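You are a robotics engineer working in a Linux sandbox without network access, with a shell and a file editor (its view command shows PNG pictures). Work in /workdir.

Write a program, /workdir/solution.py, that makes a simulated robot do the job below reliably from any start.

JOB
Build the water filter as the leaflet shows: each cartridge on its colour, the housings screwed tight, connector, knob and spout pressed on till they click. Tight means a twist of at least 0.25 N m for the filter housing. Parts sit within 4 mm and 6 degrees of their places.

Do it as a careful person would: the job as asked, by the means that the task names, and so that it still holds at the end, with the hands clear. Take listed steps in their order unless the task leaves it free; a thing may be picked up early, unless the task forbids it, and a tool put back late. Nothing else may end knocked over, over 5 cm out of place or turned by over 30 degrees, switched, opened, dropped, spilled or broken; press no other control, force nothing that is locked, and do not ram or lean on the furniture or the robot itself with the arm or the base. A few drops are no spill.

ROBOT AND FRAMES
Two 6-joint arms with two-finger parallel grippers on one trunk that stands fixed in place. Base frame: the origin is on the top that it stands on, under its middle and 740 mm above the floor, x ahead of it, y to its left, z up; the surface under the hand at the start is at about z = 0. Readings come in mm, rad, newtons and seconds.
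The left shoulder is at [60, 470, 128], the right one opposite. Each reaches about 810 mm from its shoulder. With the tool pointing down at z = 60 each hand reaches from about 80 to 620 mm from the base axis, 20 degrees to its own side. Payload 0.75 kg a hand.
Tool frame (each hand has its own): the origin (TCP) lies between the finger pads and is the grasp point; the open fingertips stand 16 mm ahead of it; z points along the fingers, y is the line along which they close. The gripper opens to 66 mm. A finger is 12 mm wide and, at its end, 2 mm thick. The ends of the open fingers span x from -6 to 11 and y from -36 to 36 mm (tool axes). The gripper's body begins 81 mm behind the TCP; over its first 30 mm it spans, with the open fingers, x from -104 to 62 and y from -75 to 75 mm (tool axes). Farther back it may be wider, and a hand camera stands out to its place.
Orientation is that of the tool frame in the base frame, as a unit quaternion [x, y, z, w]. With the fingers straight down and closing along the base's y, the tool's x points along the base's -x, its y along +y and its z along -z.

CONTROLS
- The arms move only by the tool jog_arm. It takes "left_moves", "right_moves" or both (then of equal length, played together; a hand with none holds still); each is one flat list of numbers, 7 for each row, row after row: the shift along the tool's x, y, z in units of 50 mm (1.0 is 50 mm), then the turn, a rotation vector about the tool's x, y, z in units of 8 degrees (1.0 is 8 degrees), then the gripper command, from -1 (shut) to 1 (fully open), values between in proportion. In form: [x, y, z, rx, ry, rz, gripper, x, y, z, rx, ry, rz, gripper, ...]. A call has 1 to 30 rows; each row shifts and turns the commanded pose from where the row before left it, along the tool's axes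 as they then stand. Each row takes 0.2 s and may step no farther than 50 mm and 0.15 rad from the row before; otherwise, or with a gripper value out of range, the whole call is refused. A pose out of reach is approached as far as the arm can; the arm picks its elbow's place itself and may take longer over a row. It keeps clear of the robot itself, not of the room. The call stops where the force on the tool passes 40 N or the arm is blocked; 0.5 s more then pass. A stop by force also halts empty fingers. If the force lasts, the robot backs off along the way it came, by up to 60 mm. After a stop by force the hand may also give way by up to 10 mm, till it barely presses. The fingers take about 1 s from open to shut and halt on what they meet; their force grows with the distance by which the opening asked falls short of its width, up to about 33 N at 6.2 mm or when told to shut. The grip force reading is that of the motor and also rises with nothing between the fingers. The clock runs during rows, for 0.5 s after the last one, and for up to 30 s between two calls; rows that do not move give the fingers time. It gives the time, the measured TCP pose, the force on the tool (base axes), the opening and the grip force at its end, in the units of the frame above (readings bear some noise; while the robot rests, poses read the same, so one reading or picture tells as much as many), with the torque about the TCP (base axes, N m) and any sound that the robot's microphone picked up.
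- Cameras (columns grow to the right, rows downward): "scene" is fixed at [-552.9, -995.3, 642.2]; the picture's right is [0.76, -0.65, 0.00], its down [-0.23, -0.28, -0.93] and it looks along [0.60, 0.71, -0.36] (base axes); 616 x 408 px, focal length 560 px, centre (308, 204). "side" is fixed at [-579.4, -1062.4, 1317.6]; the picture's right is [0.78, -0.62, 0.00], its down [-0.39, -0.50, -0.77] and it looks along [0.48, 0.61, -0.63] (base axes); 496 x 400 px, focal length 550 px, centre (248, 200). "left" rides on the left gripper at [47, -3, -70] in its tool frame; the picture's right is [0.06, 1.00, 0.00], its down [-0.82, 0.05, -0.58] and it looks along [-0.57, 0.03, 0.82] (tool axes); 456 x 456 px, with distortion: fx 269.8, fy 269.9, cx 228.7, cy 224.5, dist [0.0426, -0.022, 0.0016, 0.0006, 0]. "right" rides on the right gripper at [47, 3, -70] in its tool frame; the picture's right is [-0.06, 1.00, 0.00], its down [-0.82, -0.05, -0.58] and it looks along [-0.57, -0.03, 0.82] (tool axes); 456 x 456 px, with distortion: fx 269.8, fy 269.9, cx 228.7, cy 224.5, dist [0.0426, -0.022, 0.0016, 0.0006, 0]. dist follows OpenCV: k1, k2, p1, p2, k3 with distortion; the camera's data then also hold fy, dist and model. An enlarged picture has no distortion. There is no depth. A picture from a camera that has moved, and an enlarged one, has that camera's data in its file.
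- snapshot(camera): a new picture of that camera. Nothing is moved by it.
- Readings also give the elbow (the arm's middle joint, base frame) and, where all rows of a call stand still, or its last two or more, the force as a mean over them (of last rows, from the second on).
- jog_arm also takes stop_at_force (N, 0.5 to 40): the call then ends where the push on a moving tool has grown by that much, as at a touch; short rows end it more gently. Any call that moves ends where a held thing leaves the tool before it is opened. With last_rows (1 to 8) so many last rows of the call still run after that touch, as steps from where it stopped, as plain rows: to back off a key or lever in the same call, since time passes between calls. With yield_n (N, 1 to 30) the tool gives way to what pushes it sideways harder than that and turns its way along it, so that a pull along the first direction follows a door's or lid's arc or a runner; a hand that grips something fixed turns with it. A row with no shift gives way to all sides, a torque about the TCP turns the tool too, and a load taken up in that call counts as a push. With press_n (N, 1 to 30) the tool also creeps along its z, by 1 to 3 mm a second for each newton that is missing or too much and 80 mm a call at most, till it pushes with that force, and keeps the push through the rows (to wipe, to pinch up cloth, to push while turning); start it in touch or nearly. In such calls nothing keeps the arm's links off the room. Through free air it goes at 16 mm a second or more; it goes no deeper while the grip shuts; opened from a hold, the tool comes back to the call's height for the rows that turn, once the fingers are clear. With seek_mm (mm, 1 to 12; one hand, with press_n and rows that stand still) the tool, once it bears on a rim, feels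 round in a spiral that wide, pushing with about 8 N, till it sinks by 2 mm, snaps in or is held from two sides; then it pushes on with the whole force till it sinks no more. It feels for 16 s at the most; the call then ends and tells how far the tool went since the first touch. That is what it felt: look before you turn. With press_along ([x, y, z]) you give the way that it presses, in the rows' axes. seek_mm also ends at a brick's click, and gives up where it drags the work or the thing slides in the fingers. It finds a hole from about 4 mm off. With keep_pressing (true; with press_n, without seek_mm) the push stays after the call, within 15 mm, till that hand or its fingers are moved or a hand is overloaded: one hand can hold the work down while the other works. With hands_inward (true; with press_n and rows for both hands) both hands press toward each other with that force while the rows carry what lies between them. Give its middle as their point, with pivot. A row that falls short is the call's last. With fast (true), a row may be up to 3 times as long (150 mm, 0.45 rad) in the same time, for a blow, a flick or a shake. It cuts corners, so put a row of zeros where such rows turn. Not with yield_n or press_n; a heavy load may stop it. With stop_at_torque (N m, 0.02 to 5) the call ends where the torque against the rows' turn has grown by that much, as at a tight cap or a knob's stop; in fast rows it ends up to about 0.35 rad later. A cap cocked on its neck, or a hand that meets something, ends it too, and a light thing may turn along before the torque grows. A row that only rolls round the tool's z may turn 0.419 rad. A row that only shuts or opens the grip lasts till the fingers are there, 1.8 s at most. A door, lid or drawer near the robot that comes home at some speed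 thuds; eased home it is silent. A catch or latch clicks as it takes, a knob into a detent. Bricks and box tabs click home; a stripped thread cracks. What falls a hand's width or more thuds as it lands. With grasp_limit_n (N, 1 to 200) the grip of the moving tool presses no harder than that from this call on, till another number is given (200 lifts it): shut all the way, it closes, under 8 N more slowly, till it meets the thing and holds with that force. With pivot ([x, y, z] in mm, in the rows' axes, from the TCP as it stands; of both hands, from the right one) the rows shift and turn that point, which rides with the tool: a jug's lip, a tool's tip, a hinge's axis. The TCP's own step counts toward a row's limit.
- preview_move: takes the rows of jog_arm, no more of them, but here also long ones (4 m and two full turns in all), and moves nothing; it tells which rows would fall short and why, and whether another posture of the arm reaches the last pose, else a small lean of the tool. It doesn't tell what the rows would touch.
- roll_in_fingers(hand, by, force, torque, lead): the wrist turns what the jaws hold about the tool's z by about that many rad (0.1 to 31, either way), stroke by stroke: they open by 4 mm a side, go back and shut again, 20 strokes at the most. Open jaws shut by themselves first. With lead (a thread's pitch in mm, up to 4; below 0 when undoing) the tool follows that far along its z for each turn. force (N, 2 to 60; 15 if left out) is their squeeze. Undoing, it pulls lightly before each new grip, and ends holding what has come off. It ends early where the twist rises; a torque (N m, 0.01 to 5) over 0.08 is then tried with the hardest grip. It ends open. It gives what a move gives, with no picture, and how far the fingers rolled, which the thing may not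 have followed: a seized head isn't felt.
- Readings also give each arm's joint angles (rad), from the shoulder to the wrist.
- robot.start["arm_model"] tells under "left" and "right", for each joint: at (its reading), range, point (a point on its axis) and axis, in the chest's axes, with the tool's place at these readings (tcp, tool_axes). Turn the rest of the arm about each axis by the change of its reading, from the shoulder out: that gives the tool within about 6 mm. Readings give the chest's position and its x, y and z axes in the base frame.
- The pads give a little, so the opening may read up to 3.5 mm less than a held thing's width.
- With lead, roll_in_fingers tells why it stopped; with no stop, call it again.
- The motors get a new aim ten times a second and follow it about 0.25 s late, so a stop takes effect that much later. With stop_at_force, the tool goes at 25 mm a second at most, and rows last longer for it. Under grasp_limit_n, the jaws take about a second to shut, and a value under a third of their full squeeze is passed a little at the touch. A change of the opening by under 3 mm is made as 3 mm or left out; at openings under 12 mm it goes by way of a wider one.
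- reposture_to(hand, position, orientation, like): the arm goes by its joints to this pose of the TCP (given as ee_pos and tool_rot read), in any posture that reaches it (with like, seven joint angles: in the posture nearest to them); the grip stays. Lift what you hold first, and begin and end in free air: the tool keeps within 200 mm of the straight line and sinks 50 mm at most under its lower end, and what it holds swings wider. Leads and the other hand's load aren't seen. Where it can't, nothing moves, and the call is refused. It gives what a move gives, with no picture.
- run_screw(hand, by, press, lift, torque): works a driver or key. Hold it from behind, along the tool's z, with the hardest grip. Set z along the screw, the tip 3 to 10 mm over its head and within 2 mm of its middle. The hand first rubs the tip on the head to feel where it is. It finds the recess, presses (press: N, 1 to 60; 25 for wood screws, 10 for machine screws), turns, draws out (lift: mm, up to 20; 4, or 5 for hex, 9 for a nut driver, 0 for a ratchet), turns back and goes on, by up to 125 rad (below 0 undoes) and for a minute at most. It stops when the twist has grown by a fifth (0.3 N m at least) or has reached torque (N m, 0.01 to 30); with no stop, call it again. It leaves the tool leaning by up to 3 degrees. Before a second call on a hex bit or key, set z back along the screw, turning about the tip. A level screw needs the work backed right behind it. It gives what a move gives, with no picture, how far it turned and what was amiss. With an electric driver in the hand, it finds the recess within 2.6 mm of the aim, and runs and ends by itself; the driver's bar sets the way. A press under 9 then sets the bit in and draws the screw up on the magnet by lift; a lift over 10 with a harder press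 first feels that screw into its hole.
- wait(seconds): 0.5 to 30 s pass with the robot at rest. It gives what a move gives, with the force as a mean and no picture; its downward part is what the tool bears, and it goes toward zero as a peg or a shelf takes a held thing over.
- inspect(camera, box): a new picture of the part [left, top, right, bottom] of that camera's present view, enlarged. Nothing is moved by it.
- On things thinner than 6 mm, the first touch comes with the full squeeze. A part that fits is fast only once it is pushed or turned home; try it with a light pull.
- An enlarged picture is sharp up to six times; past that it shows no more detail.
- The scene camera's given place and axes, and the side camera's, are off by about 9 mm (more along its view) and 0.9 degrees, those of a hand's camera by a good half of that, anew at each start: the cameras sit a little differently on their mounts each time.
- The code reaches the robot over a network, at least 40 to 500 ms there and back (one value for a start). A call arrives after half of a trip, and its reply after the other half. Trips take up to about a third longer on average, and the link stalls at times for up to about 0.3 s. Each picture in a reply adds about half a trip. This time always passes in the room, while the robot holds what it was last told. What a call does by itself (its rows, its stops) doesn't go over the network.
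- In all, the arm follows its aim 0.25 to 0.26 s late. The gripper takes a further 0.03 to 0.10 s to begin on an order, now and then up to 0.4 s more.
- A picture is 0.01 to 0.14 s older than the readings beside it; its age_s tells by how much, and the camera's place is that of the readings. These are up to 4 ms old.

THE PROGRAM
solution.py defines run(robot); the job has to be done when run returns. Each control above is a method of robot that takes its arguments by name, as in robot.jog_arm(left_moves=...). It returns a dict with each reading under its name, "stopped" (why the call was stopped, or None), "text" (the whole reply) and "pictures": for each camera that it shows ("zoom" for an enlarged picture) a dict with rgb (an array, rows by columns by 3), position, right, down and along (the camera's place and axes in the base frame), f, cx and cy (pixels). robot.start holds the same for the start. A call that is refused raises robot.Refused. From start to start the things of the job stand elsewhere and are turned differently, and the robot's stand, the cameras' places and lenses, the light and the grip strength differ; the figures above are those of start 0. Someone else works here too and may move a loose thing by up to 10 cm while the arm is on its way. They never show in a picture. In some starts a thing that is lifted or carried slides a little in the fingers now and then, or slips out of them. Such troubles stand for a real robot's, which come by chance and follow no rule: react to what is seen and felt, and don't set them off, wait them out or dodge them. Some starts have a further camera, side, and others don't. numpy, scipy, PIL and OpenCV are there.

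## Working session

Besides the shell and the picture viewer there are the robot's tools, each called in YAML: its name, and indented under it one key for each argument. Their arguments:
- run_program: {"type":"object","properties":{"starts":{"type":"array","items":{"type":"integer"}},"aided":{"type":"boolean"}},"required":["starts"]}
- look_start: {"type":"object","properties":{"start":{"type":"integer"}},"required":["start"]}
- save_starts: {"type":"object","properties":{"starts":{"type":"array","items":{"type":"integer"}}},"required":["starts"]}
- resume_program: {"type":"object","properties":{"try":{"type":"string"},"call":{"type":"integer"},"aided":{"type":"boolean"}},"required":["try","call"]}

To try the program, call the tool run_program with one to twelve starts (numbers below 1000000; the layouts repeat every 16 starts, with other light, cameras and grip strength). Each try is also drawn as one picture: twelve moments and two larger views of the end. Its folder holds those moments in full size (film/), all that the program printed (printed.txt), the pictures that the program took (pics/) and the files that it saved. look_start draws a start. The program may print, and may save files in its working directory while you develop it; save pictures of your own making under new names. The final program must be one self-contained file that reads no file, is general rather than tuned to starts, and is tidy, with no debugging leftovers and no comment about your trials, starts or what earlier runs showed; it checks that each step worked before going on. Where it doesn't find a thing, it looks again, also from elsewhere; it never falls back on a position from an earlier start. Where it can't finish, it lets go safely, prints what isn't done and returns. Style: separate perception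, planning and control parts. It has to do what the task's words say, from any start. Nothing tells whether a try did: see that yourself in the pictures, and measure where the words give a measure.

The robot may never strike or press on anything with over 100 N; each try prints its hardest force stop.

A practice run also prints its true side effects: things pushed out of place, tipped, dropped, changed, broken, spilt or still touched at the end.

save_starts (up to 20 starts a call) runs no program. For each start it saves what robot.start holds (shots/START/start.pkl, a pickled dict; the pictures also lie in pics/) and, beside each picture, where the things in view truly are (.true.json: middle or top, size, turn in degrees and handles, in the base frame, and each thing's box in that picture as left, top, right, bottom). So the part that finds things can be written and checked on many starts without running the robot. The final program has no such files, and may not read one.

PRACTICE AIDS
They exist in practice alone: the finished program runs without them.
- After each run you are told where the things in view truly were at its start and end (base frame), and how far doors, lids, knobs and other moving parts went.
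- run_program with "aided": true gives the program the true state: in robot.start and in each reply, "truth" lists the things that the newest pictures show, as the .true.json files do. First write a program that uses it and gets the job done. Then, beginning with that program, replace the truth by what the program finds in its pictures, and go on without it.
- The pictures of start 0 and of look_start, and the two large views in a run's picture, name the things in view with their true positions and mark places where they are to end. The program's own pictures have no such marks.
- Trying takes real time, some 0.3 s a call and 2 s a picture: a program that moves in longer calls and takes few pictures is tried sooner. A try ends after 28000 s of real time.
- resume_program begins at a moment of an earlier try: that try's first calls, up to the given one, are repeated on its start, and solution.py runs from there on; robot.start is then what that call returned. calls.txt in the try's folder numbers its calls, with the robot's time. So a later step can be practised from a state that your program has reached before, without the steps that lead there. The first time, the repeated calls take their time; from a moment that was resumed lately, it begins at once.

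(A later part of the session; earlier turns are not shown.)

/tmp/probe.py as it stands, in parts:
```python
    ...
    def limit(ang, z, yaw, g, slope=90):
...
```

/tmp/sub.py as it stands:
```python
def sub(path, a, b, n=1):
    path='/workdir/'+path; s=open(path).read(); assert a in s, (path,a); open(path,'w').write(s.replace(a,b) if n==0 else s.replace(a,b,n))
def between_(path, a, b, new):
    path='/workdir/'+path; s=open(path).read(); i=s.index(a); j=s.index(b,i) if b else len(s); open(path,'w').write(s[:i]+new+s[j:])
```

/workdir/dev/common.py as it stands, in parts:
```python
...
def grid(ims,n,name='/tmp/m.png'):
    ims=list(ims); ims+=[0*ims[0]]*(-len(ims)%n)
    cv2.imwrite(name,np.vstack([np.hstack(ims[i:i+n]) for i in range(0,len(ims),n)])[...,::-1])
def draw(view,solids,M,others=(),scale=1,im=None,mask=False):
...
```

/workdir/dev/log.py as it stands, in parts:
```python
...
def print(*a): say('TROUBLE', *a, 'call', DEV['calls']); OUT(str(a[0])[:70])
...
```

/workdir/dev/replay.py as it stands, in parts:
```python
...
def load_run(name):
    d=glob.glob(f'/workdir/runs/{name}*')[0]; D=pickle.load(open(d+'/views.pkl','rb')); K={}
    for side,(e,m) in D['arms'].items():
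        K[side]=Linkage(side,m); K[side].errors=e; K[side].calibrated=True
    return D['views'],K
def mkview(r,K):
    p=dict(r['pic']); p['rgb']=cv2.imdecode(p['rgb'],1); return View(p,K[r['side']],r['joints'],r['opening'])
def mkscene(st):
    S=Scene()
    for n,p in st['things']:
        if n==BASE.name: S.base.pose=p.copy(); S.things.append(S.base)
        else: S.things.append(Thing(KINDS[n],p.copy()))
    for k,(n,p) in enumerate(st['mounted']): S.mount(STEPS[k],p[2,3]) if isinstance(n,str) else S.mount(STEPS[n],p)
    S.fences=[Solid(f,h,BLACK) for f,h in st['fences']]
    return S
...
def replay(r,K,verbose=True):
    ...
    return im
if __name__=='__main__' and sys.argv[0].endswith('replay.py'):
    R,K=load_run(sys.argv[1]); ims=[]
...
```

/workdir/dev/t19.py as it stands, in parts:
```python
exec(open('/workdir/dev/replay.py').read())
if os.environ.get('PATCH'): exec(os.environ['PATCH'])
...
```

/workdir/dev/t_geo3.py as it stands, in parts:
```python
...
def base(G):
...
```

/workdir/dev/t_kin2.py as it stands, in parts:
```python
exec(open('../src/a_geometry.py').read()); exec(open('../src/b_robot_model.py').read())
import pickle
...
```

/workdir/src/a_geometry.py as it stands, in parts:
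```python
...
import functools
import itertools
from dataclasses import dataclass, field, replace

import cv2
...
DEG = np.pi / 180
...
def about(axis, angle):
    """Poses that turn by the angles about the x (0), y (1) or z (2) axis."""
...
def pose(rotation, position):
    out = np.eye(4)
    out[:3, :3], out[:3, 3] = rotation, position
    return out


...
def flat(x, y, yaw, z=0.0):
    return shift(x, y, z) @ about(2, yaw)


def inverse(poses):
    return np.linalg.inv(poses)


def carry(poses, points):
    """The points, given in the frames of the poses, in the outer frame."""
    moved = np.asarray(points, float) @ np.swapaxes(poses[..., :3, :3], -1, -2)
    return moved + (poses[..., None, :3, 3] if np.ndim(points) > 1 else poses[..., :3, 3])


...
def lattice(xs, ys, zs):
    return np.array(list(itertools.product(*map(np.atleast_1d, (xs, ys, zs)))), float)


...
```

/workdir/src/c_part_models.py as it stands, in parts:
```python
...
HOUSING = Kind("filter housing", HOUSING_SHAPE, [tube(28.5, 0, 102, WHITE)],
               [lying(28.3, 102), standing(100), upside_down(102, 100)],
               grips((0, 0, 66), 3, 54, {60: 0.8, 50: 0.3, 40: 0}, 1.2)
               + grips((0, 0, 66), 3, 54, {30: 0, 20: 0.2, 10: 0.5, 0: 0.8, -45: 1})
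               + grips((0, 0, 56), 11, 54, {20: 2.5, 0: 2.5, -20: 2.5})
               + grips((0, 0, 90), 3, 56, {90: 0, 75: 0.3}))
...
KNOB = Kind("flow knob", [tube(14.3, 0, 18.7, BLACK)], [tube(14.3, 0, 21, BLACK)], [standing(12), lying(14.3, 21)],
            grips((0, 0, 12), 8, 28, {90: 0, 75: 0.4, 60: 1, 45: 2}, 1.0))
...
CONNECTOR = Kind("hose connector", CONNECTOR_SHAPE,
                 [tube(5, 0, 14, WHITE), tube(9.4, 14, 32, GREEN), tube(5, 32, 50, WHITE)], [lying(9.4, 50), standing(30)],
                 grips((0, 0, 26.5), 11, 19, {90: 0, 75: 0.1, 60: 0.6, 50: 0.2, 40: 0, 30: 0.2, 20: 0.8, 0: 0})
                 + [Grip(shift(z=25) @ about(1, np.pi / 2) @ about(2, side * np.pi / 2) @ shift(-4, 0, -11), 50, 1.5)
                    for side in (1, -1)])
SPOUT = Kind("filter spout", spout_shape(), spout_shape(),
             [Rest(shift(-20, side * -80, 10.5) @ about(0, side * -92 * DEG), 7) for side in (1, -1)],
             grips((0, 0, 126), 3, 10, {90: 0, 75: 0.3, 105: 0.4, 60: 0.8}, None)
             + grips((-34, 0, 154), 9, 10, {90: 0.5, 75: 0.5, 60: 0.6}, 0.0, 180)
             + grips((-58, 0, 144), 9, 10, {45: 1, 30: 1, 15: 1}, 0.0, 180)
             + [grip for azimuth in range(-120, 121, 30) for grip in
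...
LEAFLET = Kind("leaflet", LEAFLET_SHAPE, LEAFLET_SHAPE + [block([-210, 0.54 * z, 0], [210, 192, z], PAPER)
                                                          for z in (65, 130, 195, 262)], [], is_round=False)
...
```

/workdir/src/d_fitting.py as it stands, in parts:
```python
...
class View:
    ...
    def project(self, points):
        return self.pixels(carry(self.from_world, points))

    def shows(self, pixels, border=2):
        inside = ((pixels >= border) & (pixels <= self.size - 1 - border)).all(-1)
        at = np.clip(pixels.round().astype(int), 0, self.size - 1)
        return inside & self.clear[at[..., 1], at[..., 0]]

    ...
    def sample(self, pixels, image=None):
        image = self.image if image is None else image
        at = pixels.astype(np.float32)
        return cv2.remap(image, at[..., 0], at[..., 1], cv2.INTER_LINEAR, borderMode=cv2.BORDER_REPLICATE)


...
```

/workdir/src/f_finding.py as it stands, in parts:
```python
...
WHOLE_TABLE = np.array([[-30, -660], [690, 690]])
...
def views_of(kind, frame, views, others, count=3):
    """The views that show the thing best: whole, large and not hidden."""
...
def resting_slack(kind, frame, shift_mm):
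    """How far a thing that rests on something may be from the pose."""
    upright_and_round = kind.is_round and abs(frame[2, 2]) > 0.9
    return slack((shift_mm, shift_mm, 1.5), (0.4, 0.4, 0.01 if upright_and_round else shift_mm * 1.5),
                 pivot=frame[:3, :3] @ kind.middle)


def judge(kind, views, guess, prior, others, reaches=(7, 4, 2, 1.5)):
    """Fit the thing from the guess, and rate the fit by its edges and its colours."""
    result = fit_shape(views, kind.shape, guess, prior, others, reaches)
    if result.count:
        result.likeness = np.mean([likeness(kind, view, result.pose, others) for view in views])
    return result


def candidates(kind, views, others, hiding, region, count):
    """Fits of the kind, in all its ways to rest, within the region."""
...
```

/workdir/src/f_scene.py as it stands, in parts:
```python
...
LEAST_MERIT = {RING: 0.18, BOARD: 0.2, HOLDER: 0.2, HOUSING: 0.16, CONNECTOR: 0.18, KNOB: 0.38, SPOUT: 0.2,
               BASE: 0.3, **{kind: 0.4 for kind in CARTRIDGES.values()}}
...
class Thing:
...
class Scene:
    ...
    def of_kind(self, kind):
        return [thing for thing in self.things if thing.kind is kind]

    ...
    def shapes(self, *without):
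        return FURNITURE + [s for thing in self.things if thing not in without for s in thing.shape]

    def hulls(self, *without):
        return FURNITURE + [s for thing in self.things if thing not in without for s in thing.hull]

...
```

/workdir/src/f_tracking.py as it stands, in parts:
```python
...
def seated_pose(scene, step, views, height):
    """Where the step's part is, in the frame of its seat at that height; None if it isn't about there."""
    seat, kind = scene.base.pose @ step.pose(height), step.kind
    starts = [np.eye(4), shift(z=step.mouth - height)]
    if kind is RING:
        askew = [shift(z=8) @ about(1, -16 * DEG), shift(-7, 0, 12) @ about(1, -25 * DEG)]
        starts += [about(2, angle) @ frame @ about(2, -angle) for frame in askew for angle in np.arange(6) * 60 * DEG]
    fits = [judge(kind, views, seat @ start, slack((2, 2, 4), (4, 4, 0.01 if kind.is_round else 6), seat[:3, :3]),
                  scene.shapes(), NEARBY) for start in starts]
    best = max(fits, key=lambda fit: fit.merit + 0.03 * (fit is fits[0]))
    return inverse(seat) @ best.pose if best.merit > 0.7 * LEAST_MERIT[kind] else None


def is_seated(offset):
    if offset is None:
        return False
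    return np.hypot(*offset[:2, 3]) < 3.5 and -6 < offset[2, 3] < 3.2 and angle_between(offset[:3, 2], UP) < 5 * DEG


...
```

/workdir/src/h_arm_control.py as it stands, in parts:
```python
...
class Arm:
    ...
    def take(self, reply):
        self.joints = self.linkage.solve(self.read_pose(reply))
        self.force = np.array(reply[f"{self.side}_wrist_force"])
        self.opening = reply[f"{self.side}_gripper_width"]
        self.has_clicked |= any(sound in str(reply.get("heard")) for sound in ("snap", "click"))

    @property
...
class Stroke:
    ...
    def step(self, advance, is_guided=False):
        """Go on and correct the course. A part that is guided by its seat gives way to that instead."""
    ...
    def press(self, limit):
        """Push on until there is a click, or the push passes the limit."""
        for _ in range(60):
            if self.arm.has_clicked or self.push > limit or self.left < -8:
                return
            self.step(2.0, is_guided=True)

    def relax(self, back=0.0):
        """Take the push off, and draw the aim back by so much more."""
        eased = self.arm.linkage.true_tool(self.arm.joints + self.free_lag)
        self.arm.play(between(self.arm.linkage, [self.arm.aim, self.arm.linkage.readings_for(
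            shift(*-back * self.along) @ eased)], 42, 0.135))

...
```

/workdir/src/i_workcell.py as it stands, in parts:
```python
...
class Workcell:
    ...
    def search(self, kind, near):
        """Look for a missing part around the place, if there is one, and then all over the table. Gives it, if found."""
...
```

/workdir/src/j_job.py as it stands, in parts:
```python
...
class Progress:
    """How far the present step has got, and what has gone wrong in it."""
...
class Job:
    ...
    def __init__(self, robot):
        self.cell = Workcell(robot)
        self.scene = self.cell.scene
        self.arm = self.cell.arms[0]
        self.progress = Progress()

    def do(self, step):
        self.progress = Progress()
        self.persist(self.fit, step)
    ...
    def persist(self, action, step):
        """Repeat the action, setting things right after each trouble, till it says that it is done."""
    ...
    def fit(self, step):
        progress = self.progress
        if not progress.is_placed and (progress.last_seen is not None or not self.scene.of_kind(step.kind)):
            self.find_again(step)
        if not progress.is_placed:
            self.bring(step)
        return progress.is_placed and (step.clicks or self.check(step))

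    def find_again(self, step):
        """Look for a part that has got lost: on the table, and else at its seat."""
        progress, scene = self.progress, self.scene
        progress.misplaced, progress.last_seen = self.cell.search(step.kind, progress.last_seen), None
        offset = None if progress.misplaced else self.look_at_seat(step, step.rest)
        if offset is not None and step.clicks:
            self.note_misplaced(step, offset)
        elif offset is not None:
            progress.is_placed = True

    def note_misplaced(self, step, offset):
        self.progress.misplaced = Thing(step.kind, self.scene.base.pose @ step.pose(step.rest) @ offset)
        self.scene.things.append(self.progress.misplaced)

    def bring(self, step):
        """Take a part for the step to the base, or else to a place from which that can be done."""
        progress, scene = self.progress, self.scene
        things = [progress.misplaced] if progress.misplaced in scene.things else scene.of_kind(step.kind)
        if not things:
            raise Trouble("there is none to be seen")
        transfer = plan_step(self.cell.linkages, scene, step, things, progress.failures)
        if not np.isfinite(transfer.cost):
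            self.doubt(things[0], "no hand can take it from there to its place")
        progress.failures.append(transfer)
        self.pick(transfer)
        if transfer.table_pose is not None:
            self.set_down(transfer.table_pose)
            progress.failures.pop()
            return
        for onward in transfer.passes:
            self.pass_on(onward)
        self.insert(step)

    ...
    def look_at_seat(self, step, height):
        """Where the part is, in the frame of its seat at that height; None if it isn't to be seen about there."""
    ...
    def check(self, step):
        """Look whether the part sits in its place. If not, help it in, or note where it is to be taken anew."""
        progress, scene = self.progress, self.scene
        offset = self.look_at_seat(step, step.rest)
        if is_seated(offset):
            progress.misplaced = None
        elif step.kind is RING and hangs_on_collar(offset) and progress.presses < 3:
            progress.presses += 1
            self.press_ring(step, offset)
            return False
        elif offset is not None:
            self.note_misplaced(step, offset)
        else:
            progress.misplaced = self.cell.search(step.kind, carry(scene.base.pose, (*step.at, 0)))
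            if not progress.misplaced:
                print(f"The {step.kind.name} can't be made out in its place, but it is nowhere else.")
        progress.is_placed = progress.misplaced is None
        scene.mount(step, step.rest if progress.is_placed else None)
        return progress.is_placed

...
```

```bash
cd /workdir; cat > /tmp/e4.py <<'EOF'
exec(open('/tmp/sub.py').read())
sub('src/f_tracking.py', '''    return inverse(seat) @ best.pose if best.merit > 0.7 * LEAST_MERIT[kind] else None
''', '''    return inverse(seat) @ best.pose if best.score > 0.47 and best.likeness > 0.25 else None
''')
EOF
python3 /tmp/e4.py; grep -a -A12 "STEP 11" runs/054_start75/trace.txt | grep -a "^!" | cut -c1-200;  grep -a "^!" runs/054_start75/trace.txt | tail -22 | cut -c1-220; grep -a "^!" runs/054_start67/trace.txt | tail -14 | cut -c1-220
```

```text
! STEP 11 call 1045 t 1261 real 1976
!  plan filter spout at [ 412. -290.] R slope 45 cost 7.5  PASS 
!   HEARD snap call 917
!   enter True left 0.4 push 16 call 917
! STEP 10 call 925 t 1139 real 1780
!  plan hose connector at [ 141. -267.] R slope -0 cost 5.4 f  STAGE [ 175.  -140.     9.4] up 0
!   picked w17.5 grip 31.3
!  plan hose connector at [ 199. -140.] R slope 40 cost 1.3   
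!   picked w17.5 grip 31.1
!   HEARD snap call 1038
!   enter True left -0.6 push 19 call 1038
! STEP 11 call 1045 t 1261 real 1976
!  plan filter spout at [ 412. -290.] R slope 45 cost 7.5  PASS 
!   picked w9.0 grip 31.3
!   witness [123, 124] True base 0.87/93 0.81/115 best 0.90/95 d[-0.   1.1  2.1] r[-1.9  1.3 -5.7] yaw 73.5 base yaw 79.2 tilt 2.5 TRUE [409. 315. 159.] y77 t1 z[79.0, 239.0]
!   witness [126, 127] True base 0.85/80 0.82/112 best 0.91/96 d[0.5 0.8 2.2] r[ 1.8 -1.1  3.2] yaw 81.8 base yaw 79.2 tilt 1.9 TRUE [408. 314. 146.] y83 t2 z[65.0, 226.0]
!   enter False left 15.5 push 15 call 1129
!   witness [129, 130] True base 0.80/89 0.80/111 best 0.90/119 d[ 0.1 -2.2 -0.9] r[-1.   0.6 -2.1] yaw 76.9 base yaw 79.2 tilt 0.9 TRUE [409. 314. 144.] y80 t0 z[64.0, 224.0]
!   enter False left -1.5 push 24 call 1183
!   witness [132, 133] True base 0.83/83 0.79/111 best 0.90/98 d[-0.3  2.4  0.9] r[ 0.9 -0.  -3. ] yaw 76.4 base yaw 79.2 tilt 1.0 TRUE [408. 313. 145.] y78 t1 z[65.0, 225.0]
!   HEARD snap call 1224
!   enter True left -1.1 push 19 call 1224
!   HEARD pop call 1225
! END call 1231 t 1477 real 2292
!  plan hose connector at [484. 339.] L slope 40 cost 1.2   
!   picked w17.4 grip 32.9
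!   HEARD snap call 1030
!   enter True left -1.1 push 12 call 1030
! STEP 11 call 1037 t 1236 real 1928
!  plan filter spout at [ 513. -363.] R slope 90 cost 0.4   
!   picked w9.0 grip 32.9
!   witness [106, 107] True base 0.84/95 0.64/81 best 0.89/172 d[1.2 1.  3.6] r[-0.2  0.8 -0.5] yaw -90.3 base yaw -89.7 tilt 2.7 TRUE [ 286. -109.  190.] y-91 t2 z[109.0, 271.0]
!   witness [109, 110] True base 0.77/106 0.65/97 best 0.92/205 d[ 0.  -1.1 -1.5] r[ 0.1 -0.1 -0.9] yaw -90.5 base yaw -89.6 tilt 0.4 TRUE [ 283. -114.  139.] y-90 t1 z[59.0, 219.0]
!   enter False left 18.7 push 15 call 1096
!   witness [112, 113] True base 0.81/115 0.63/100 best 0.92/208 d[ 0.4 -0.1 -1. ] r[-0.2  0.   0.3] yaw -89.3 base yaw -89.6 tilt 0.3 TRUE [ 283. -112.  140.] y-89 t0 z[61.0, 220.0]
!   HEARD snap call 1135
!   enter True left -0.5 push 15 call 1135
! END call 1142 t 1370 real 2106
```

```bash
cd /workdir; grep -a -h "STOPPED\|HEARD\|REFUSED" runs/054_start*/trace.txt | sed 's/call [0-9]*//; s/[0-9.]\+/N/g' | sort | uniq -c | sort -rn | cut -c1-220; cat runs/054_start75/printed.txt | tail -5; ls runs/054_start75
```

```text
     33 !   HEARD snap 
     26 !   STOPPED jog_arm stopped in row N (left hand): the torque grew by the amount asked; the commanded pose is now the measured one 
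      7 !   STOPPED jog_arm stopped in row N (right hand): the torque grew by the amount asked; the commanded pose is now the measured one 
      1 !   HEARD pop 
DONE calls 1231 real 2292
calls.txt
ck00.pkl
ck01.pkl
ck02.pkl
ck03.pkl
ck04.pkl
ck05.pkl
ck06.pkl
ck07.pkl
ck08.pkl
ck09.pkl
ck10.pkl
ck11.pkl
ck12.pkl
film
film.png
pics
printed.txt
solution.py
trace.txt
views.pkl
```

```bash
cd /workdir; grep -a -B50 -A12 "HEARD pop" runs/054_start75/trace.txt | cut -c1-200; grep -a -l "HEARD pop" runs/*/trace.txt; sed -n 1222,1228p runs/054_start75/calls.txt | cut -c1-300
```

```text
      1177 adv2.0 left-1.4 off0.7 tw1.5 push20(18) lag9.0 lat3 w16.5
      1178 adv2.0 left-1.5 off0.5 tw1.5 push20(18) lag9.6 lat6 w16.5
      1179 adv2.0 left-1.5 off0.5 tw1.5 push19(17) lag9.9 lat3 w16.5
      1180 adv2.0 left-1.5 off0.4 tw1.4 push21(19) lag10.7 lat1 w16.5
      1181 adv2.0 left-1.5 off0.4 tw1.4 push23(21) lag12.1 lat1 w16.5
      1182 adv2.0 left-1.5 off0.5 tw1.5 push24(22) lag13.5 lat3 w16.5
      1183 adv2.0 left-1.5 off0.5 tw1.5 push24(22) lag14.5 lat3 w16.5
!   enter False left -1.5 push 24 call 1183
      1185 adv7.0 left33.9 off0.6 tw1.1 push-7(7) lag10.4 lat5 w16.5
      1186 adv8.7 left25.6 off0.7 tw0.7 push-7(7) lag10.7 lat3 w16.5
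      1187 adv15.4 left11.2 off4.0 tw0.9 push-1(5) lag11.7 lat2 w16.5
      1188 adv11.2 left-0.3 off1.9 tw0.6 push-1(4) lag11.4 lat0 w16.5
      1189 adv4.6 left35.4 off1.5 tw0.8 push1(-1) lag-6.7 lat5 w16.5
      1190 adv4.6 left33.2 off3.0 tw1.0 push4(2) lag-4.3 lat3 w16.5
      1191 adv3.4 left31.1 off0.5 tw0.6 push3(1) lag-3.0 lat4 w16.5
      1192 adv2.3 left29.8 off0.6 tw0.6 push4(2) lag-2.1 lat5 w16.5
      1193 adv1.5 left27.1 off0.5 tw0.4 push3(1) lag-3.2 lat6 w16.5
   view #131 vs reading [-0.22, 0.62, 0.64]
   track_base #131 True 0.58/0.38/49 d[-0.2  0.  -0.1] r[0.  0.1 0. ] at [371.5 155.3  27.8] TRUE [369. 158.  29.] y79 t0 z[0.0, 58.0]
   view #132 vs reading [0.23, 0.14, 0.06]
   view #133 vs reading [0.05, -0.05, -0.12]
!   witness [132, 133] True base 0.83/83 0.79/111 best 0.90/98 d[-0.3  2.4  0.9] r[ 0.9 -0.  -3. ] yaw 76.4 base yaw 79.2 tilt 1.0 TRUE [408. 313. 145.] y78 t1 z[65.0, 225.0]
  > enter 1200
      1201 adv2.5 left23.8 off1.4 tw1.7 push2(0) lag-4.9 lat2 w16.5
      1202 adv2.1 left21.4 off0.3 tw0.4 push-0(-0) lag-5.2 lat0 w16.5
      1203 adv1.5 left21.3 off0.6 tw0.3 push2(1) lag-3.8 lat1 w16.5
      1204 adv1.5 left20.4 off0.6 tw0.4 push1(1) lag-3.2 lat1 w16.5
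      1205 adv2.0 left19.9 off0.3 tw0.3 push2(2) lag-1.7 lat1 w16.5
      1206 adv2.0 left18.3 off0.6 tw0.4 push3(3) lag-1.2 lat1 w16.5
      1207 adv2.0 left16.1 off0.4 tw0.2 push1(3) lag-1.5 lat2 w16.5
      1208 adv1.5 left14.4 off0.2 tw0.2 push0(3) lag-1.6 lat0 w16.5
      1209 adv2.5 left12.5 off0.4 tw0.2 push-0(2) lag-1.1 lat0 w16.5
      1210 adv2.5 left10.1 off0.6 tw0.2 push-0(2) lag-0.9 lat0 w16.5
      1211 adv1.8 left8.2 off0.1 tw0.3 push-1(2) lag-1.0 lat0 w16.5
      1212 adv1.5 left7.0 off0.1 tw0.3 push-1(1) lag-0.7 lat1 w16.5
      1213 adv2.0 left5.2 off0.1 tw0.3 push-0(2) lag-0.5 lat0 w16.5
      1214 adv2.0 left2.8 off0.3 tw0.1 push0(2) lag-0.9 lat2 w16.5
      1215 adv2.0 left0.5 off0.3 tw0.2 push-0(1) lag-1.2 lat0 w16.5
      1216 adv2.0 left-0.4 off0.6 tw0.2 push2(4) lag-0.1 lat1 w16.5
      1217 adv2.0 left-0.6 off0.9 tw0.3 push8(10) lag1.7 lat4 w16.5
      1218 adv2.0 left-0.6 off0.9 tw0.4 push7(9) lag2.0 lat1 w16.5
      1219 adv2.0 left-0.6 off1.0 tw0.6 push11(13) lag3.4 lat4 w16.5
      1220 adv2.0 left-0.7 off1.0 tw0.7 push9(11) lag3.6 lat1 w16.5
      1221 adv2.0 left-0.7 off1.0 tw1.0 push14(15) lag5.0 lat5 w16.5
      1222 adv2.0 left-0.8 off1.0 tw0.9 push13(15) lag5.2 lat2 w16.5
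      1223 adv2.0 left-0.8 off1.1 tw1.1 push14(16) lag6.5 lat2 w16.5
!   HEARD snap call 1224
      1224 adv2.0 left-1.1 off1.1 tw1.3 push19(20) lag7.6 lat4 w16.7
!   enter True left -1.1 push 19 call 1224
  > let_go 1224
!   HEARD pop call 1225
      1227 adv8.0 left78.7 off4.1 tw0.8 push-12(2) lag3.7 lat4 w35.7
      1228 adv13.1 left67.5 off3.7 tw0.9 push0(2) lag5.6 lat2 w35.7
      1229 adv22.0 left45.8 off1.0 tw0.4 push0(2) lag5.9 lat0 w35.7
      1230 adv39.4 left6.7 off1.0 tw0.5 push0(2) lag6.2 lat1 w35.7
      1231 adv6.7 left1.3 off1.2 tw0.4 push2(4) lag7.5 lat0 w35.7
! END call 1231 t 1477 real 2292
runs/054_start75/trace.txt
1222 1469.7 s jog_arm
1223 1470.5 s jog_arm
1224 1471.3 s jog_arm
1225 1472.1 s jog_arm
1226 1473.1 s jog_arm
1227 1473.9 s jog_arm
1228 1474.7 s jog_arm
```

```bash
cd /workdir; cat > /tmp/e5.py <<'EOF'
exec(open('/tmp/sub.py').read())
sub('src/h_arm_control.py', '''        self.has_clicked |= any(sound in str(reply.get("heard")) for sound in ("snap", "click"))
''', '''        for sound in re.findall("snap|click|pop", str(reply.get("heard"))):
            self.has_clicked = sound != "pop"
''')
sub('src/a_geometry.py', 'import itertools\n', 'import itertools\nimport re\n')
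sub('src/h_arm_control.py', '''        """Push on until there is a click, or the push passes the limit."""
        for _ in range(60):
            if self.arm.has_clicked or self.push > limit or self.left < -8:
                return
            self.step(2.0, is_guided=True)
''', '''        """Push on until there is a click that holds without the push, or the push passes the limit."""
        for _ in range(70):
            if self.arm.has_clicked:
                self.relax(1)
            if self.arm.has_clicked or self.push > limit or self.left < -8:
                return
            self.step(2.0, is_guided=True)
''')
sub('src/j_job.py', '''        self.progress = Progress()
        self.persist(self.fit, step)''', '''        self.progress = Progress()
        for arm in self.cell.arms:
            arm.has_clicked = False
        self.persist(self.fit, step)''')
between_('src/j_job.py', '''        return progress.is_placed and (step.clicks or self.check(step))''', '''    def bring(self, step):''', '''        return progress.is_placed and self.check(step)

    def find_again(self, step):
        """Look for a part that has got lost: on the table, and else at its seat."""
        progress = self.progress
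        progress.misplaced, progress.last_seen = self.cell.search(step.kind, progress.last_seen), None
        progress.is_placed = not progress.misplaced and self.look_at_seat(step, step.rest) is not None

''')
sub('src/j_job.py', '''        offset = self.look_at_seat(step, step.rest)
        if is_seated(offset):''', '''        if step.clicks and self.arm.has_clicked:
            return True
        offset = self.look_at_seat(step, step.rest)
        if is_seated(offset) and not step.clicks:''')
sub('src/j_job.py', '''            self.note_misplaced(step, offset)
        else:''', '''            progress.misplaced = Thing(step.kind, scene.base.pose @ step.pose(step.rest) @ offset)
            scene.things.append(progress.misplaced)
        else:''')
sub('src/j_job.py', '''"""Look whether the part sits in its place. If not''', '''"""Make sure that the part sits in its place. If not''')
EOF
python3 /tmp/e5.py; grep -n "def check" -A28 src/j_job.py; grep -n "def fit" -A18 src/j_job.py
```

```text
283:    def check(self, step):
284-        """Make sure that the part sits in its place. If not, help it in, or note where it is to be taken anew."""
285-        progress, scene = self.progress, self.scene
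286-        if step.clicks and self.arm.has_clicked:
287-            return True
288-        offset = self.look_at_seat(step, step.rest)
289-        if is_seated(offset) and not step.clicks:
290-            progress.misplaced = None
291-        elif step.kind is RING and hangs_on_collar(offset) and progress.presses < 3:
292-            progress.presses += 1
293-            self.press_ring(step, offset)
294-            return False
295-        elif offset is not None:
296-            progress.misplaced = Thing(step.kind, scene.base.pose @ step.pose(step.rest) @ offset)
297-            scene.things.append(progress.misplaced)
298-        else:
299-            progress.misplaced = self.cell.search(step.kind, carry(scene.base.pose, (*step.at, 0)))
300-            if not progress.misplaced:
301-                print(f"The {step.kind.name} can't be made out in its place, but it is nowhere else.")
302-        progress.is_placed = progress.misplaced is None
303-        scene.mount(step, step.rest if progress.is_placed else None)
304-        return progress.is_placed
305-
306-    def come_from_above(self, tools, opening):
307-        """Hover with open fingers over the best of these poses on the base. Gives that pose, and the stroke to it."""
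308-        scene = self.scene
309-        linkage, tool = plan_from_above(self.cell.linkages, scene.base.pose @ tools, opening, scene.obstacles())
310-        arm = self.arm = self.cell.arm_of(linkage)
311-        place = inverse(scene.base.pose) @ tool
55:    def fit(self, step):
56-        progress = self.progress
57-        if not progress.is_placed and (progress.last_seen is not None or not self.scene.of_kind(step.kind)):
58-            self.find_again(step)
59-        if not progress.is_placed:
60-            self.bring(step)
61-        return progress.is_placed and self.check(step)
62-
63-    def find_again(self, step):
64-        """Look for a part that has got lost: on the table, and else at its seat."""
65-        progress = self.progress
66-        progress.misplaced, progress.last_seen = self.cell.search(step.kind, progress.last_seen), None
67-        progress.is_placed = not progress.misplaced and self.look_at_seat(step, step.rest) is not None
68-
69-    def bring(self, step):
70-        """Take a part for the step to the base, or else to a place from which that can be done."""
71-        progress, scene = self.progress, self.scene
72-        things = [progress.misplaced] if progress.misplaced in scene.things else scene.of_kind(step.kind)
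73-        if not things:
```

```bash
cd /workdir; cat > dev/a_tmp.py <<'EOF'
exec(open('/workdir/dev/replay.py').read().split("if __name__")[0])
R,K=load_run('054_start69')
st=pickle.load(open('/workdir/runs/054_start69/ck00.pkl','rb'))['scene']; S=mkscene(st)
for t in S.things: print(t.kind.name,t.middle,t.pose[:3,2])
views=[mkview(r,K) for r in R[:31]]
h=min(S.of_kind(HOUSING),key=lambda t:np.linalg.norm(t.middle-[189,-316,28]))
vs=views_of(HOUSING,h.pose,views,[],3)
ims=[cv2.resize(draw(v,HOUSING.shape,h.pose,S.shapes(h)),(456,456)) for v in vs]
f=judge(HOUSING,vs,h.pose,resting_slack(HOUSING,h.pose,6),S.shapes(h)); print(f.score,f.likeness,f.count)
true=flat(247,-386,-150*DEG)
for a in (0,90,180,270):
    g=true@about(2,a*DEG)@HOUSING.rests[0].pose; vs=views_of(HOUSING,g,views,S.shapes(h),3)
    f=judge(HOUSING,vs,g,resting_slack(HOUSING,g,6),S.shapes(h)); print(a,[views.index(v) for v in vs],f.score,f.likeness,f.count)
    if a==0: ims+=[cv2.resize(draw(v,HOUSING.shape,f.pose,S.shapes(h)),(456,456)) for v in vs]
grid(ims,3)
EOF
cd dev; python3 a_tmp.py
```

```text
filter base [237.82  86.19  40.72] [0. 0. 1.]
leaflet [642.42  47.87  92.51] [0.01 0.   1.  ]
sealing ring [439.12 315.96  16.43] [0. 0. 1.]
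sealing ring [349.84 328.58  14.42] [0. 0. 1.]
sealing ring [261.11 341.07  17.53] [0. 0. 1.]
ribbed board [350.03 328.91   6.57] [0. 0. 1.]
spout holder [ 294.93 -291.18   12.78] [-0. -0.  1.]
mineral cartridge [147.25 316.49  47.27] [ 0.   -0.01  1.  ]
sediment cartridge [209.47 468.66  47.85] [ 0.   -0.01  1.  ]
carbon cartridge [459.67  81.5   46.82] [-0. -0.  1.]
filter housing [ 188.82 -167.36   27.94] [-0.09 -1.   -0.  ]
filter housing [ 383.65 -184.73   27.2 ] [ 0.94  0.33 -0.  ]
filter housing [ 189.27 -315.95   27.96] [-0.53  0.85 -0.  ]
hose connector [ 458.76 -309.31    9.93] [ 0.5  -0.86  0.  ]
flow knob [ 467.33 -379.4     9.97] [-0.  0.  1.]
filter spout [ 326.77 -314.97  119.66] [-0.03 -0.05  1.  ]
0.12195818253482323 0.4972717 315
0 [29, 30, 9] 0.0976176885159078 0.020079965 340
90 [29, 30, 9] 0.706492295106103 0.56011516 325
180 [29, 30, 9] 0.09985210663882448 -0.16087206 298
270 [29, 30, 9] 0.4712958877688878 0.48187387 316
```

View /tmp/m.png

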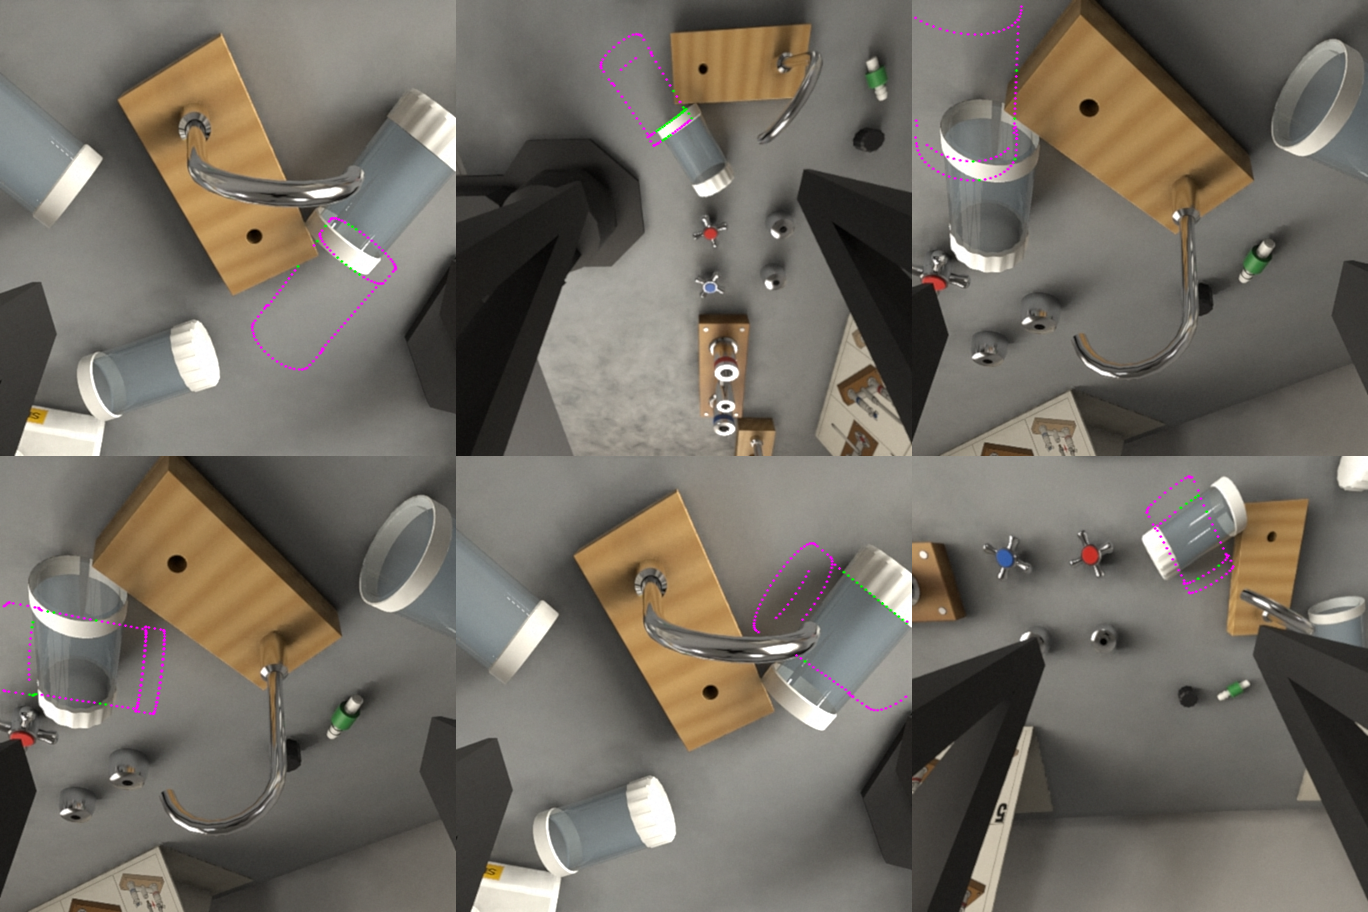

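```bash
cd /workdir; cat > dev/a_tmp.py <<'EOF'
exec(open('/workdir/dev/replay.py').read().split("if __name__")[0])
import re
runs=(sorted(glob.glob('/workdir/runs/054_start*'))+sorted(glob.glob('/workdir/runs/047_start*')))[int(sys.argv[1])::2]
for d in runs:
    R,K=load_run(os.path.basename(d))
    calls=pickle.load(open(d+'/ck00.pkl','rb'))['calls']
    n=sum(r['call']<=calls for r in R)-3
    views=[mkview(r,K) for r in R[:n]]
    truth={}
    for r in R[:n]:
        for x in r['truth']:
            if x['name']=='filter housing': truth[tuple(np.round(np.array(x['centre'])/20))]=np.array(x['centre'])
    S=mkscene(pickle.load(open(d+'/ck00.pkl','rb'))['scene'])
    S.things=[t for t in S.things if t.kind not in (HOUSING,CONNECTOR,KNOB,SPOUT)]
    out=[]
    for count in (4,8):
        t=time.time(); fits=candidates(HOUSING,views,S.shapes(),S.hulls(),WHOLE_TABLE,count)
        good=[];bad=[]
        for f in sorted(fits,key=lambda f:-f.merit):
            m=carry(f.pose,HOUSING.middle); dist=min(np.linalg.norm(m-c) for c in truth.values())
            if dist<25:
                if all(np.linalg.norm(m-g[0])>30 for g in good): good.append((m,f))
            else: bad.append((m,f))
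        out.append('%d: good %s bad %s %.0fs'%(count,' '.join('%.2f*%.2f'%(f.score,f.likeness) for _,f in good),' '.join('%.2f*%.2f'%(f.score,f.likeness) for _,f in bad[:2]),time.time()-t))
    print(d[-11:],' | '.join(out),flush=True)
EOF
cd dev; (python3 a_tmp.py 0 > /tmp/o0.txt &  python3 a_tmp.py 1 > /tmp/o1.txt; wait); cat /tmp/o0.txt /tmp/o1.txt
```

```text
054_start64 4: good 0.77*0.80 0.75*0.73 0.64*0.77 bad 0.23*0.49 0.20*0.38 4s | 8: good 0.77*0.80 0.75*0.73 0.64*0.77 bad 0.53*0.50 0.39*0.53 5s
054_start66 4: good 0.82*0.81 0.85*0.75 0.49*0.62 bad 0.34*0.36 0.25*0.34 4s | 8: good 0.82*0.81 0.85*0.75 0.49*0.62 bad 0.46*0.48 0.32*0.50 5s
054_start68 4: good 0.75*0.77 0.72*0.60 0.62*0.58 bad 0.24*0.53 0.22*0.56 4s | 8: good 0.75*0.77 0.72*0.60 0.62*0.58 bad 0.24*0.53 0.22*0.56 5s
054_start70 4: good 0.68*0.73 0.73*0.64 0.52*0.65 bad 0.27*0.50 0.24*0.44 4s | 8: good 0.68*0.73 0.73*0.64 0.52*0.65 bad 0.27*0.50 0.24*0.44 5s
054_start74 4: good 0.86*0.77 0.75*0.78 0.70*0.45 bad 0.22*0.53 0.22*0.44 4s | 8: good 0.86*0.77 0.75*0.78 0.70*0.45 bad 0.22*0.53 0.22*0.44 5s
054_start76 4: good 0.83*0.85 0.75*0.78 0.65*0.48 bad 0.20*0.41 0.24*0.29 5s | 8: good 0.83*0.85 0.75*0.78 0.65*0.48 bad 0.30*0.60 0.20*0.41 6s
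047_start48 4: good 0.78*0.76 0.74*0.72 0.46*0.68 bad 0.24*0.46 0.22*0.34 4s | 8: good 0.78*0.76 0.74*0.72 0.46*0.68 bad 0.57*0.43 0.37*0.45 5s
047_start51 4: good 0.78*0.80 0.77*0.80 0.75*0.76 bad 0.17*0.53 0.11*0.59 4s | 8: good 0.78*0.80 0.77*0.80 0.75*0.76 bad 0.44*0.42 0.18*0.57 5s
047_start53 4: good 0.76*0.77 0.82*0.69 0.78*0.63 bad 0.30*0.53 0.27*0.53 4s | 8: good 0.76*0.77 0.82*0.69 0.78*0.63 bad 0.30*0.53 0.27*0.53 5s
047_start55 4: good 0.80*0.84 0.77*0.72 bad 0.23*0.58 0.23*0.56 4s | 8: good 0.80*0.84 0.77*0.72 0.85*0.61 bad 0.23*0.58 0.30*0.43 5s
047_start57 4: good 0.81*0.53 0.63*0.57 0.67*0.51 bad 0.27*0.51 0.21*0.43 4s | 8: good 0.81*0.53 0.63*0.57 0.67*0.51 bad 0.35*0.47 0.27*0.51 5s
047_start62 4: good 0.78*0.77 0.75*0.77 0.60*0.71 bad 0.25*0.45 0.21*0.33 4s | 8: good 0.78*0.77 0.75*0.77 0.60*0.71 bad 0.28*0.51 0.46*0.27 5s
054_start65 4: good 0.82*0.76 0.83*0.67 0.68*0.58 bad 0.19*0.25 0.09*0.46 5s | 8: good 0.82*0.76 0.83*0.67 0.68*0.58 bad 0.36*0.70 0.57*0.34 6s
054_start67 4: good 0.87*0.79 0.80*0.82 0.75*0.67 bad 0.20*0.57 0.17*0.62 4s | 8: good 0.87*0.79 0.80*0.82 0.75*0.67 bad 0.44*0.44 0.20*0.57 5s
054_start69 4: good 0.71*0.61 0.69*0.59 0.28*0.63 bad 0.23*0.53 0.13*0.57 4s | 8: good 0.71*0.61 0.69*0.59 0.28*0.63 bad 0.28*0.56 0.23*0.53 5s
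054_start71 4: good 0.81*0.75 0.87*0.70 0.78*0.72 bad 0.16*0.38 0.16*0.36 4s | 8: good 0.81*0.75 0.87*0.70 0.78*0.72 bad 0.30*0.66 0.22*0.69 5s
054_start75 4: good 0.84*0.63 0.82*0.62 0.70*0.47 bad 0.09*0.67 0.10*0.51 5s | 8: good 0.84*0.63 0.82*0.62 0.70*0.47 bad 0.20*0.42 0.26*0.31 5s
054_start77 4: good 0.86*0.75 0.81*0.68 0.62*0.48 bad 0.13*0.44 0.12*0.41 5s | 8: good 0.86*0.75 0.81*0.68 0.62*0.48 bad 0.44*0.40 0.17*0.54 6s
047_start49 4: good 0.86*0.70 0.81*0.59 0.68*0.50 bad 0.13*0.43 0.07*0.56 4s | 8: good 0.86*0.70 0.81*0.59 0.68*0.50 bad 0.51*0.42 0.60*0.33 5s
047_start52 4: good 0.80*0.86 0.79*0.68 0.64*0.69 bad 0.22*0.52 0.18*0.55 4s | 8: good 0.80*0.86 0.79*0.68 0.64*0.69 bad 0.48*0.49 0.26*0.54 5s
047_start54 4: good 0.75*0.75 0.78*0.69 0.72*0.64 bad 0.30*0.49 0.25*0.41 4s | 8: good 0.75*0.75 0.78*0.69 0.72*0.64 bad 0.43*0.50 0.30*0.49 5s
047_start56 4: good 0.83*0.84 0.85*0.81 0.83*0.73 bad 0.23*0.36 0.13*0.44 4s | 8: good 0.83*0.84 0.85*0.81 0.83*0.73 bad 0.26*0.73 0.24*0.75 5s
047_start61 4: good 0.84*0.77 0.78*0.67 0.59*0.43 bad 0.13*0.44 0.11*0.30 5s | 8: good 0.84*0.77 0.78*0.67 0.59*0.43 bad 0.16*0.48 0.14*0.43 6s
047_start63 4: good 0.80*0.76 0.66*0.72 bad 0.26*0.63 0.18*0.54 4s | 8: good 0.80*0.76 0.66*0.72 0.69*0.41 bad 0.26*0.63 0.18*0.54 5s
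```

```bash
cd /workdir; cat > dev/a_tmp.py <<'EOF'
import re,glob,collections,numpy as np
out=collections.defaultdict(list)
for d in sorted(glob.glob('/workdir/runs/054_start*'))+sorted(glob.glob('/workdir/runs/047_start*')):
    kind=None
    for l in open(d+'/trace.txt',errors='ignore'):
        m=re.search(r'plan (\w+ \w+) at',l)
        if m: kind=m.group(1).split()[-1]
        m=re.search(r'track #(\d+) (True|False) (.*?) d\[',l)
        if m:
            fits=[tuple(map(float,x.split('/'))) for x in m.group(3).split()]
            f=max(fits,key=lambda f:f[0]*max(f[1],0.4 if f is fits[0] else 0))
            out[kind,m.group(2)].append((f[0]*max(f[1],0.4 if f is fits[0] else 0),f,d[-11:],m.group(1)))
for k,v in sorted(out.items()):
    v.sort(reverse=k[1]=='False'); print(k,len(v),[('%.2f'%a,b[:2],c,n) for a,b,c,n in v[:5]])
EOF
cd dev; python3 a_tmp.py
```

```text
('cartridge', 'True') 138 [('0.64', (0.83, 0.77), '047_start61', '67'), ('0.66', (0.81, 0.82), '054_start71', '52'), ('0.67', (0.8, 0.84), '047_start61', '62'), ('0.67', (0.83, 0.81), '054_start69', '56'), ('0.69', (0.85, 0.81), '054_start65', '56')]
('connector', 'False') 2 [('0.00', (0.0, 0.02), '047_start48', '96'), ('0.00', (0.0, -0.01), '054_start67', '92')]
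('connector', 'True') 96 [('0.33', (0.59, 0.56), '054_start70', '86'), ('0.34', (0.59, 0.58), '047_start54', '94'), ('0.36', (0.61, 0.59), '054_start70', '87'), ('0.39', (0.6, 0.65), '047_start54', '95'), ('0.42', (0.65, 0.64), '047_start49', '84')]
('housing', 'False') 4 [('0.07', (0.12, 0.57), '047_start52', '61'), ('0.07', (0.11, 0.61), '054_start77', '90'), ('0.03', (0.08, 0.15), '054_start64', '68'), ('0.02', (0.04, 0.61), '054_start69', '73')]
('housing', 'True') 179 [('0.13', (0.25, 0.53), '054_start77', '83'), ('0.15', (0.37, -0.19), '054_start74', '68'), ('0.17', (0.42, 0.21), '054_start68', '68'), ('0.17', (0.6, 0.28), '047_start57', '83'), ('0.17', (0.43, 0.18), '054_start68', '62')]
('knob', 'False') 2 [('0.00', (0.0, -0.05), '047_start51', '87'), ('0.00', (0.0, -0.07), '047_start63', '87')]
('knob', 'True') 52 [('0.38', (0.62, 0.61), '054_start75', '107'), ('0.43', (0.7, 0.61), '054_start75', '106'), ('0.43', (0.53, 0.81), '054_start76', '99'), ('0.47', (0.59, 0.79), '047_start52', '90'), ('0.50', (0.73, 0.69), '047_start61', '96')]
('ring', 'True') 148 [('0.27', (0.59, 0.46), '047_start55', '40'), ('0.29', (0.7, 0.42), '047_start61', '43'), ('0.31', (0.66, 0.47), '047_start57', '49'), ('0.32', (0.75, 0.42), '054_start77', '52'), ('0.32', (0.68, 0.47), '054_start76', '53')]
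('spout', 'False') 1 [('0.12', (0.31, 0.28), '047_start48', '119')]
('spout', 'True') 70 [('0.17', (0.43, 0.34), '054_start68', '93'), ('0.19', (0.46, 0.41), '047_start51', '99'), ('0.21', (0.46, 0.46), '054_start76', '112'), ('0.22', (0.55, 0.39), '054_start68', '94'), ('0.23', (0.49, 0.47), '047_start48', '108')]
```

```bash
cd /workdir; ls; ls runs | head -20; ls runs/001*/pics runs/002*/pics 2>/dev/null | head -40; ls /tmp/*.png | head -50
```

```text
dev
pics
runs
shots
solution.py
src
start0
002_start3
003_start7
004_start3
005_start3
006_start3
007_start19
007_start3
007_start6
008_start3
008_start8
009_start3
010_start8
011_start3
012_start3
013_start3
014_start3
015_start3
016_start3
017_start3
018_start3
runs/002_start3/pics:
000_left.json
000_left.png
000_right.json
000_right.png
000_scene.json
000_scene.png
000_side.json
000_side.png
/tmp/m.png
/tmp/m0.png
/tmp/m1.png
/tmp/m2.png
/tmp/m8.png
/tmp/m_scene0.png
/tmp/m_scene1.png
/tmp/m_scene2.png
/tmp/m_scene3.png
/tmp/m_side0.png
/tmp/m_side1.png
/tmp/m_side2.png
/tmp/m_side3.png
/tmp/n.png
```

```bash
cd /workdir; cat > dev/a_tmp.py <<'EOF'
exec(open('/workdir/dev/replay.py').read().split("if __name__")[0])
best=[]
for d in sorted(glob.glob('/workdir/runs/054_start*')):
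    R,K=load_run(os.path.basename(d)); S=mkscene(pickle.load(open(d+'/ck00.pkl','rb'))['scene'])
    L=S.of_kind(LEAFLET)[0]; F=L.pose@about(0,-28*DEG)
    pts=carry(F,lattice(np.linspace(-205,205,9),0,np.linspace(5,290,7)))
    for n,r in enumerate(R):
        if 'dist' not in r['pic']: continue
        v=mkview(r,K); px=v.project(pts); ok=v.shows(px)&(carry(v.from_world,pts)[:,2]>20)
        if ok.mean()>0.5:
            best.append((cv2.contourArea(cv2.convexHull(px[ok].astype(np.int32)))*ok.mean()**2,d,n))
best.sort(reverse=True); print(best[:4]); ims=[]
for _,d,n in best[:2]:
    R,K=load_run(os.path.basename(d)); S=mkscene(pickle.load(open(d+'/ck00.pkl','rb'))['scene'])
    F=S.of_kind(LEAFLET)[0].pose@about(0,-28*DEG); v=mkview(R[n],K)
    xs,zs=np.meshgrid(np.linspace(-215,215,900),np.linspace(300,-3,634))
    ims.append(v.sample(v.project(carry(F,np.stack([xs,0*xs,zs],-1).reshape(-1,3))).reshape(634,900,2),v.rgb))
grid(ims,1)
EOF
cd dev; python3 a_tmp.py; ls ../pics | head; ls ../runs/00[3-6]*/pics | head -60
```

```text
[(np.float64(38690.249433106575), '/workdir/runs/054_start65', 21), (np.float64(37859.69387755102), '/workdir/runs/054_start76', 34), (np.float64(36956.097253716296), '/workdir/runs/054_start65', 63), (np.float64(35498.168052406145), '/workdir/runs/054_start77', 34)]
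../runs/003_start7/pics:
000_left.json
000_left.png
000_right.json
000_right.png
000_scene.json
000_scene.png
000_side.json
000_side.png
001_zoom.json
001_zoom.png
002_zoom.json
002_zoom.png
003_zoom.json
003_zoom.png
004_zoom.json
004_zoom.png
005_zoom.json
005_zoom.png
006_zoom.json
006_zoom.png
007_zoom.json
007_zoom.png
008_zoom.json
008_zoom.png

../runs/004_start3/pics:
000_left.json
000_left.png
000_right.json
000_right.png
000_scene.json
000_scene.png
000_side.json
000_side.png
057_left.json
057_left.png
058_zoom.json
058_zoom.png
062_left.json
062_left.png
063_zoom.json
063_zoom.png
066_left.json
066_left.png
067_zoom.json
067_zoom.png
071_left.json
071_left.png
072_zoom.json
072_zoom.png
076_left.json
076_left.png
077_zoom.json
077_zoom.png
080_left.json
080_left.png
081_zoom.json
081_zoom.png
```

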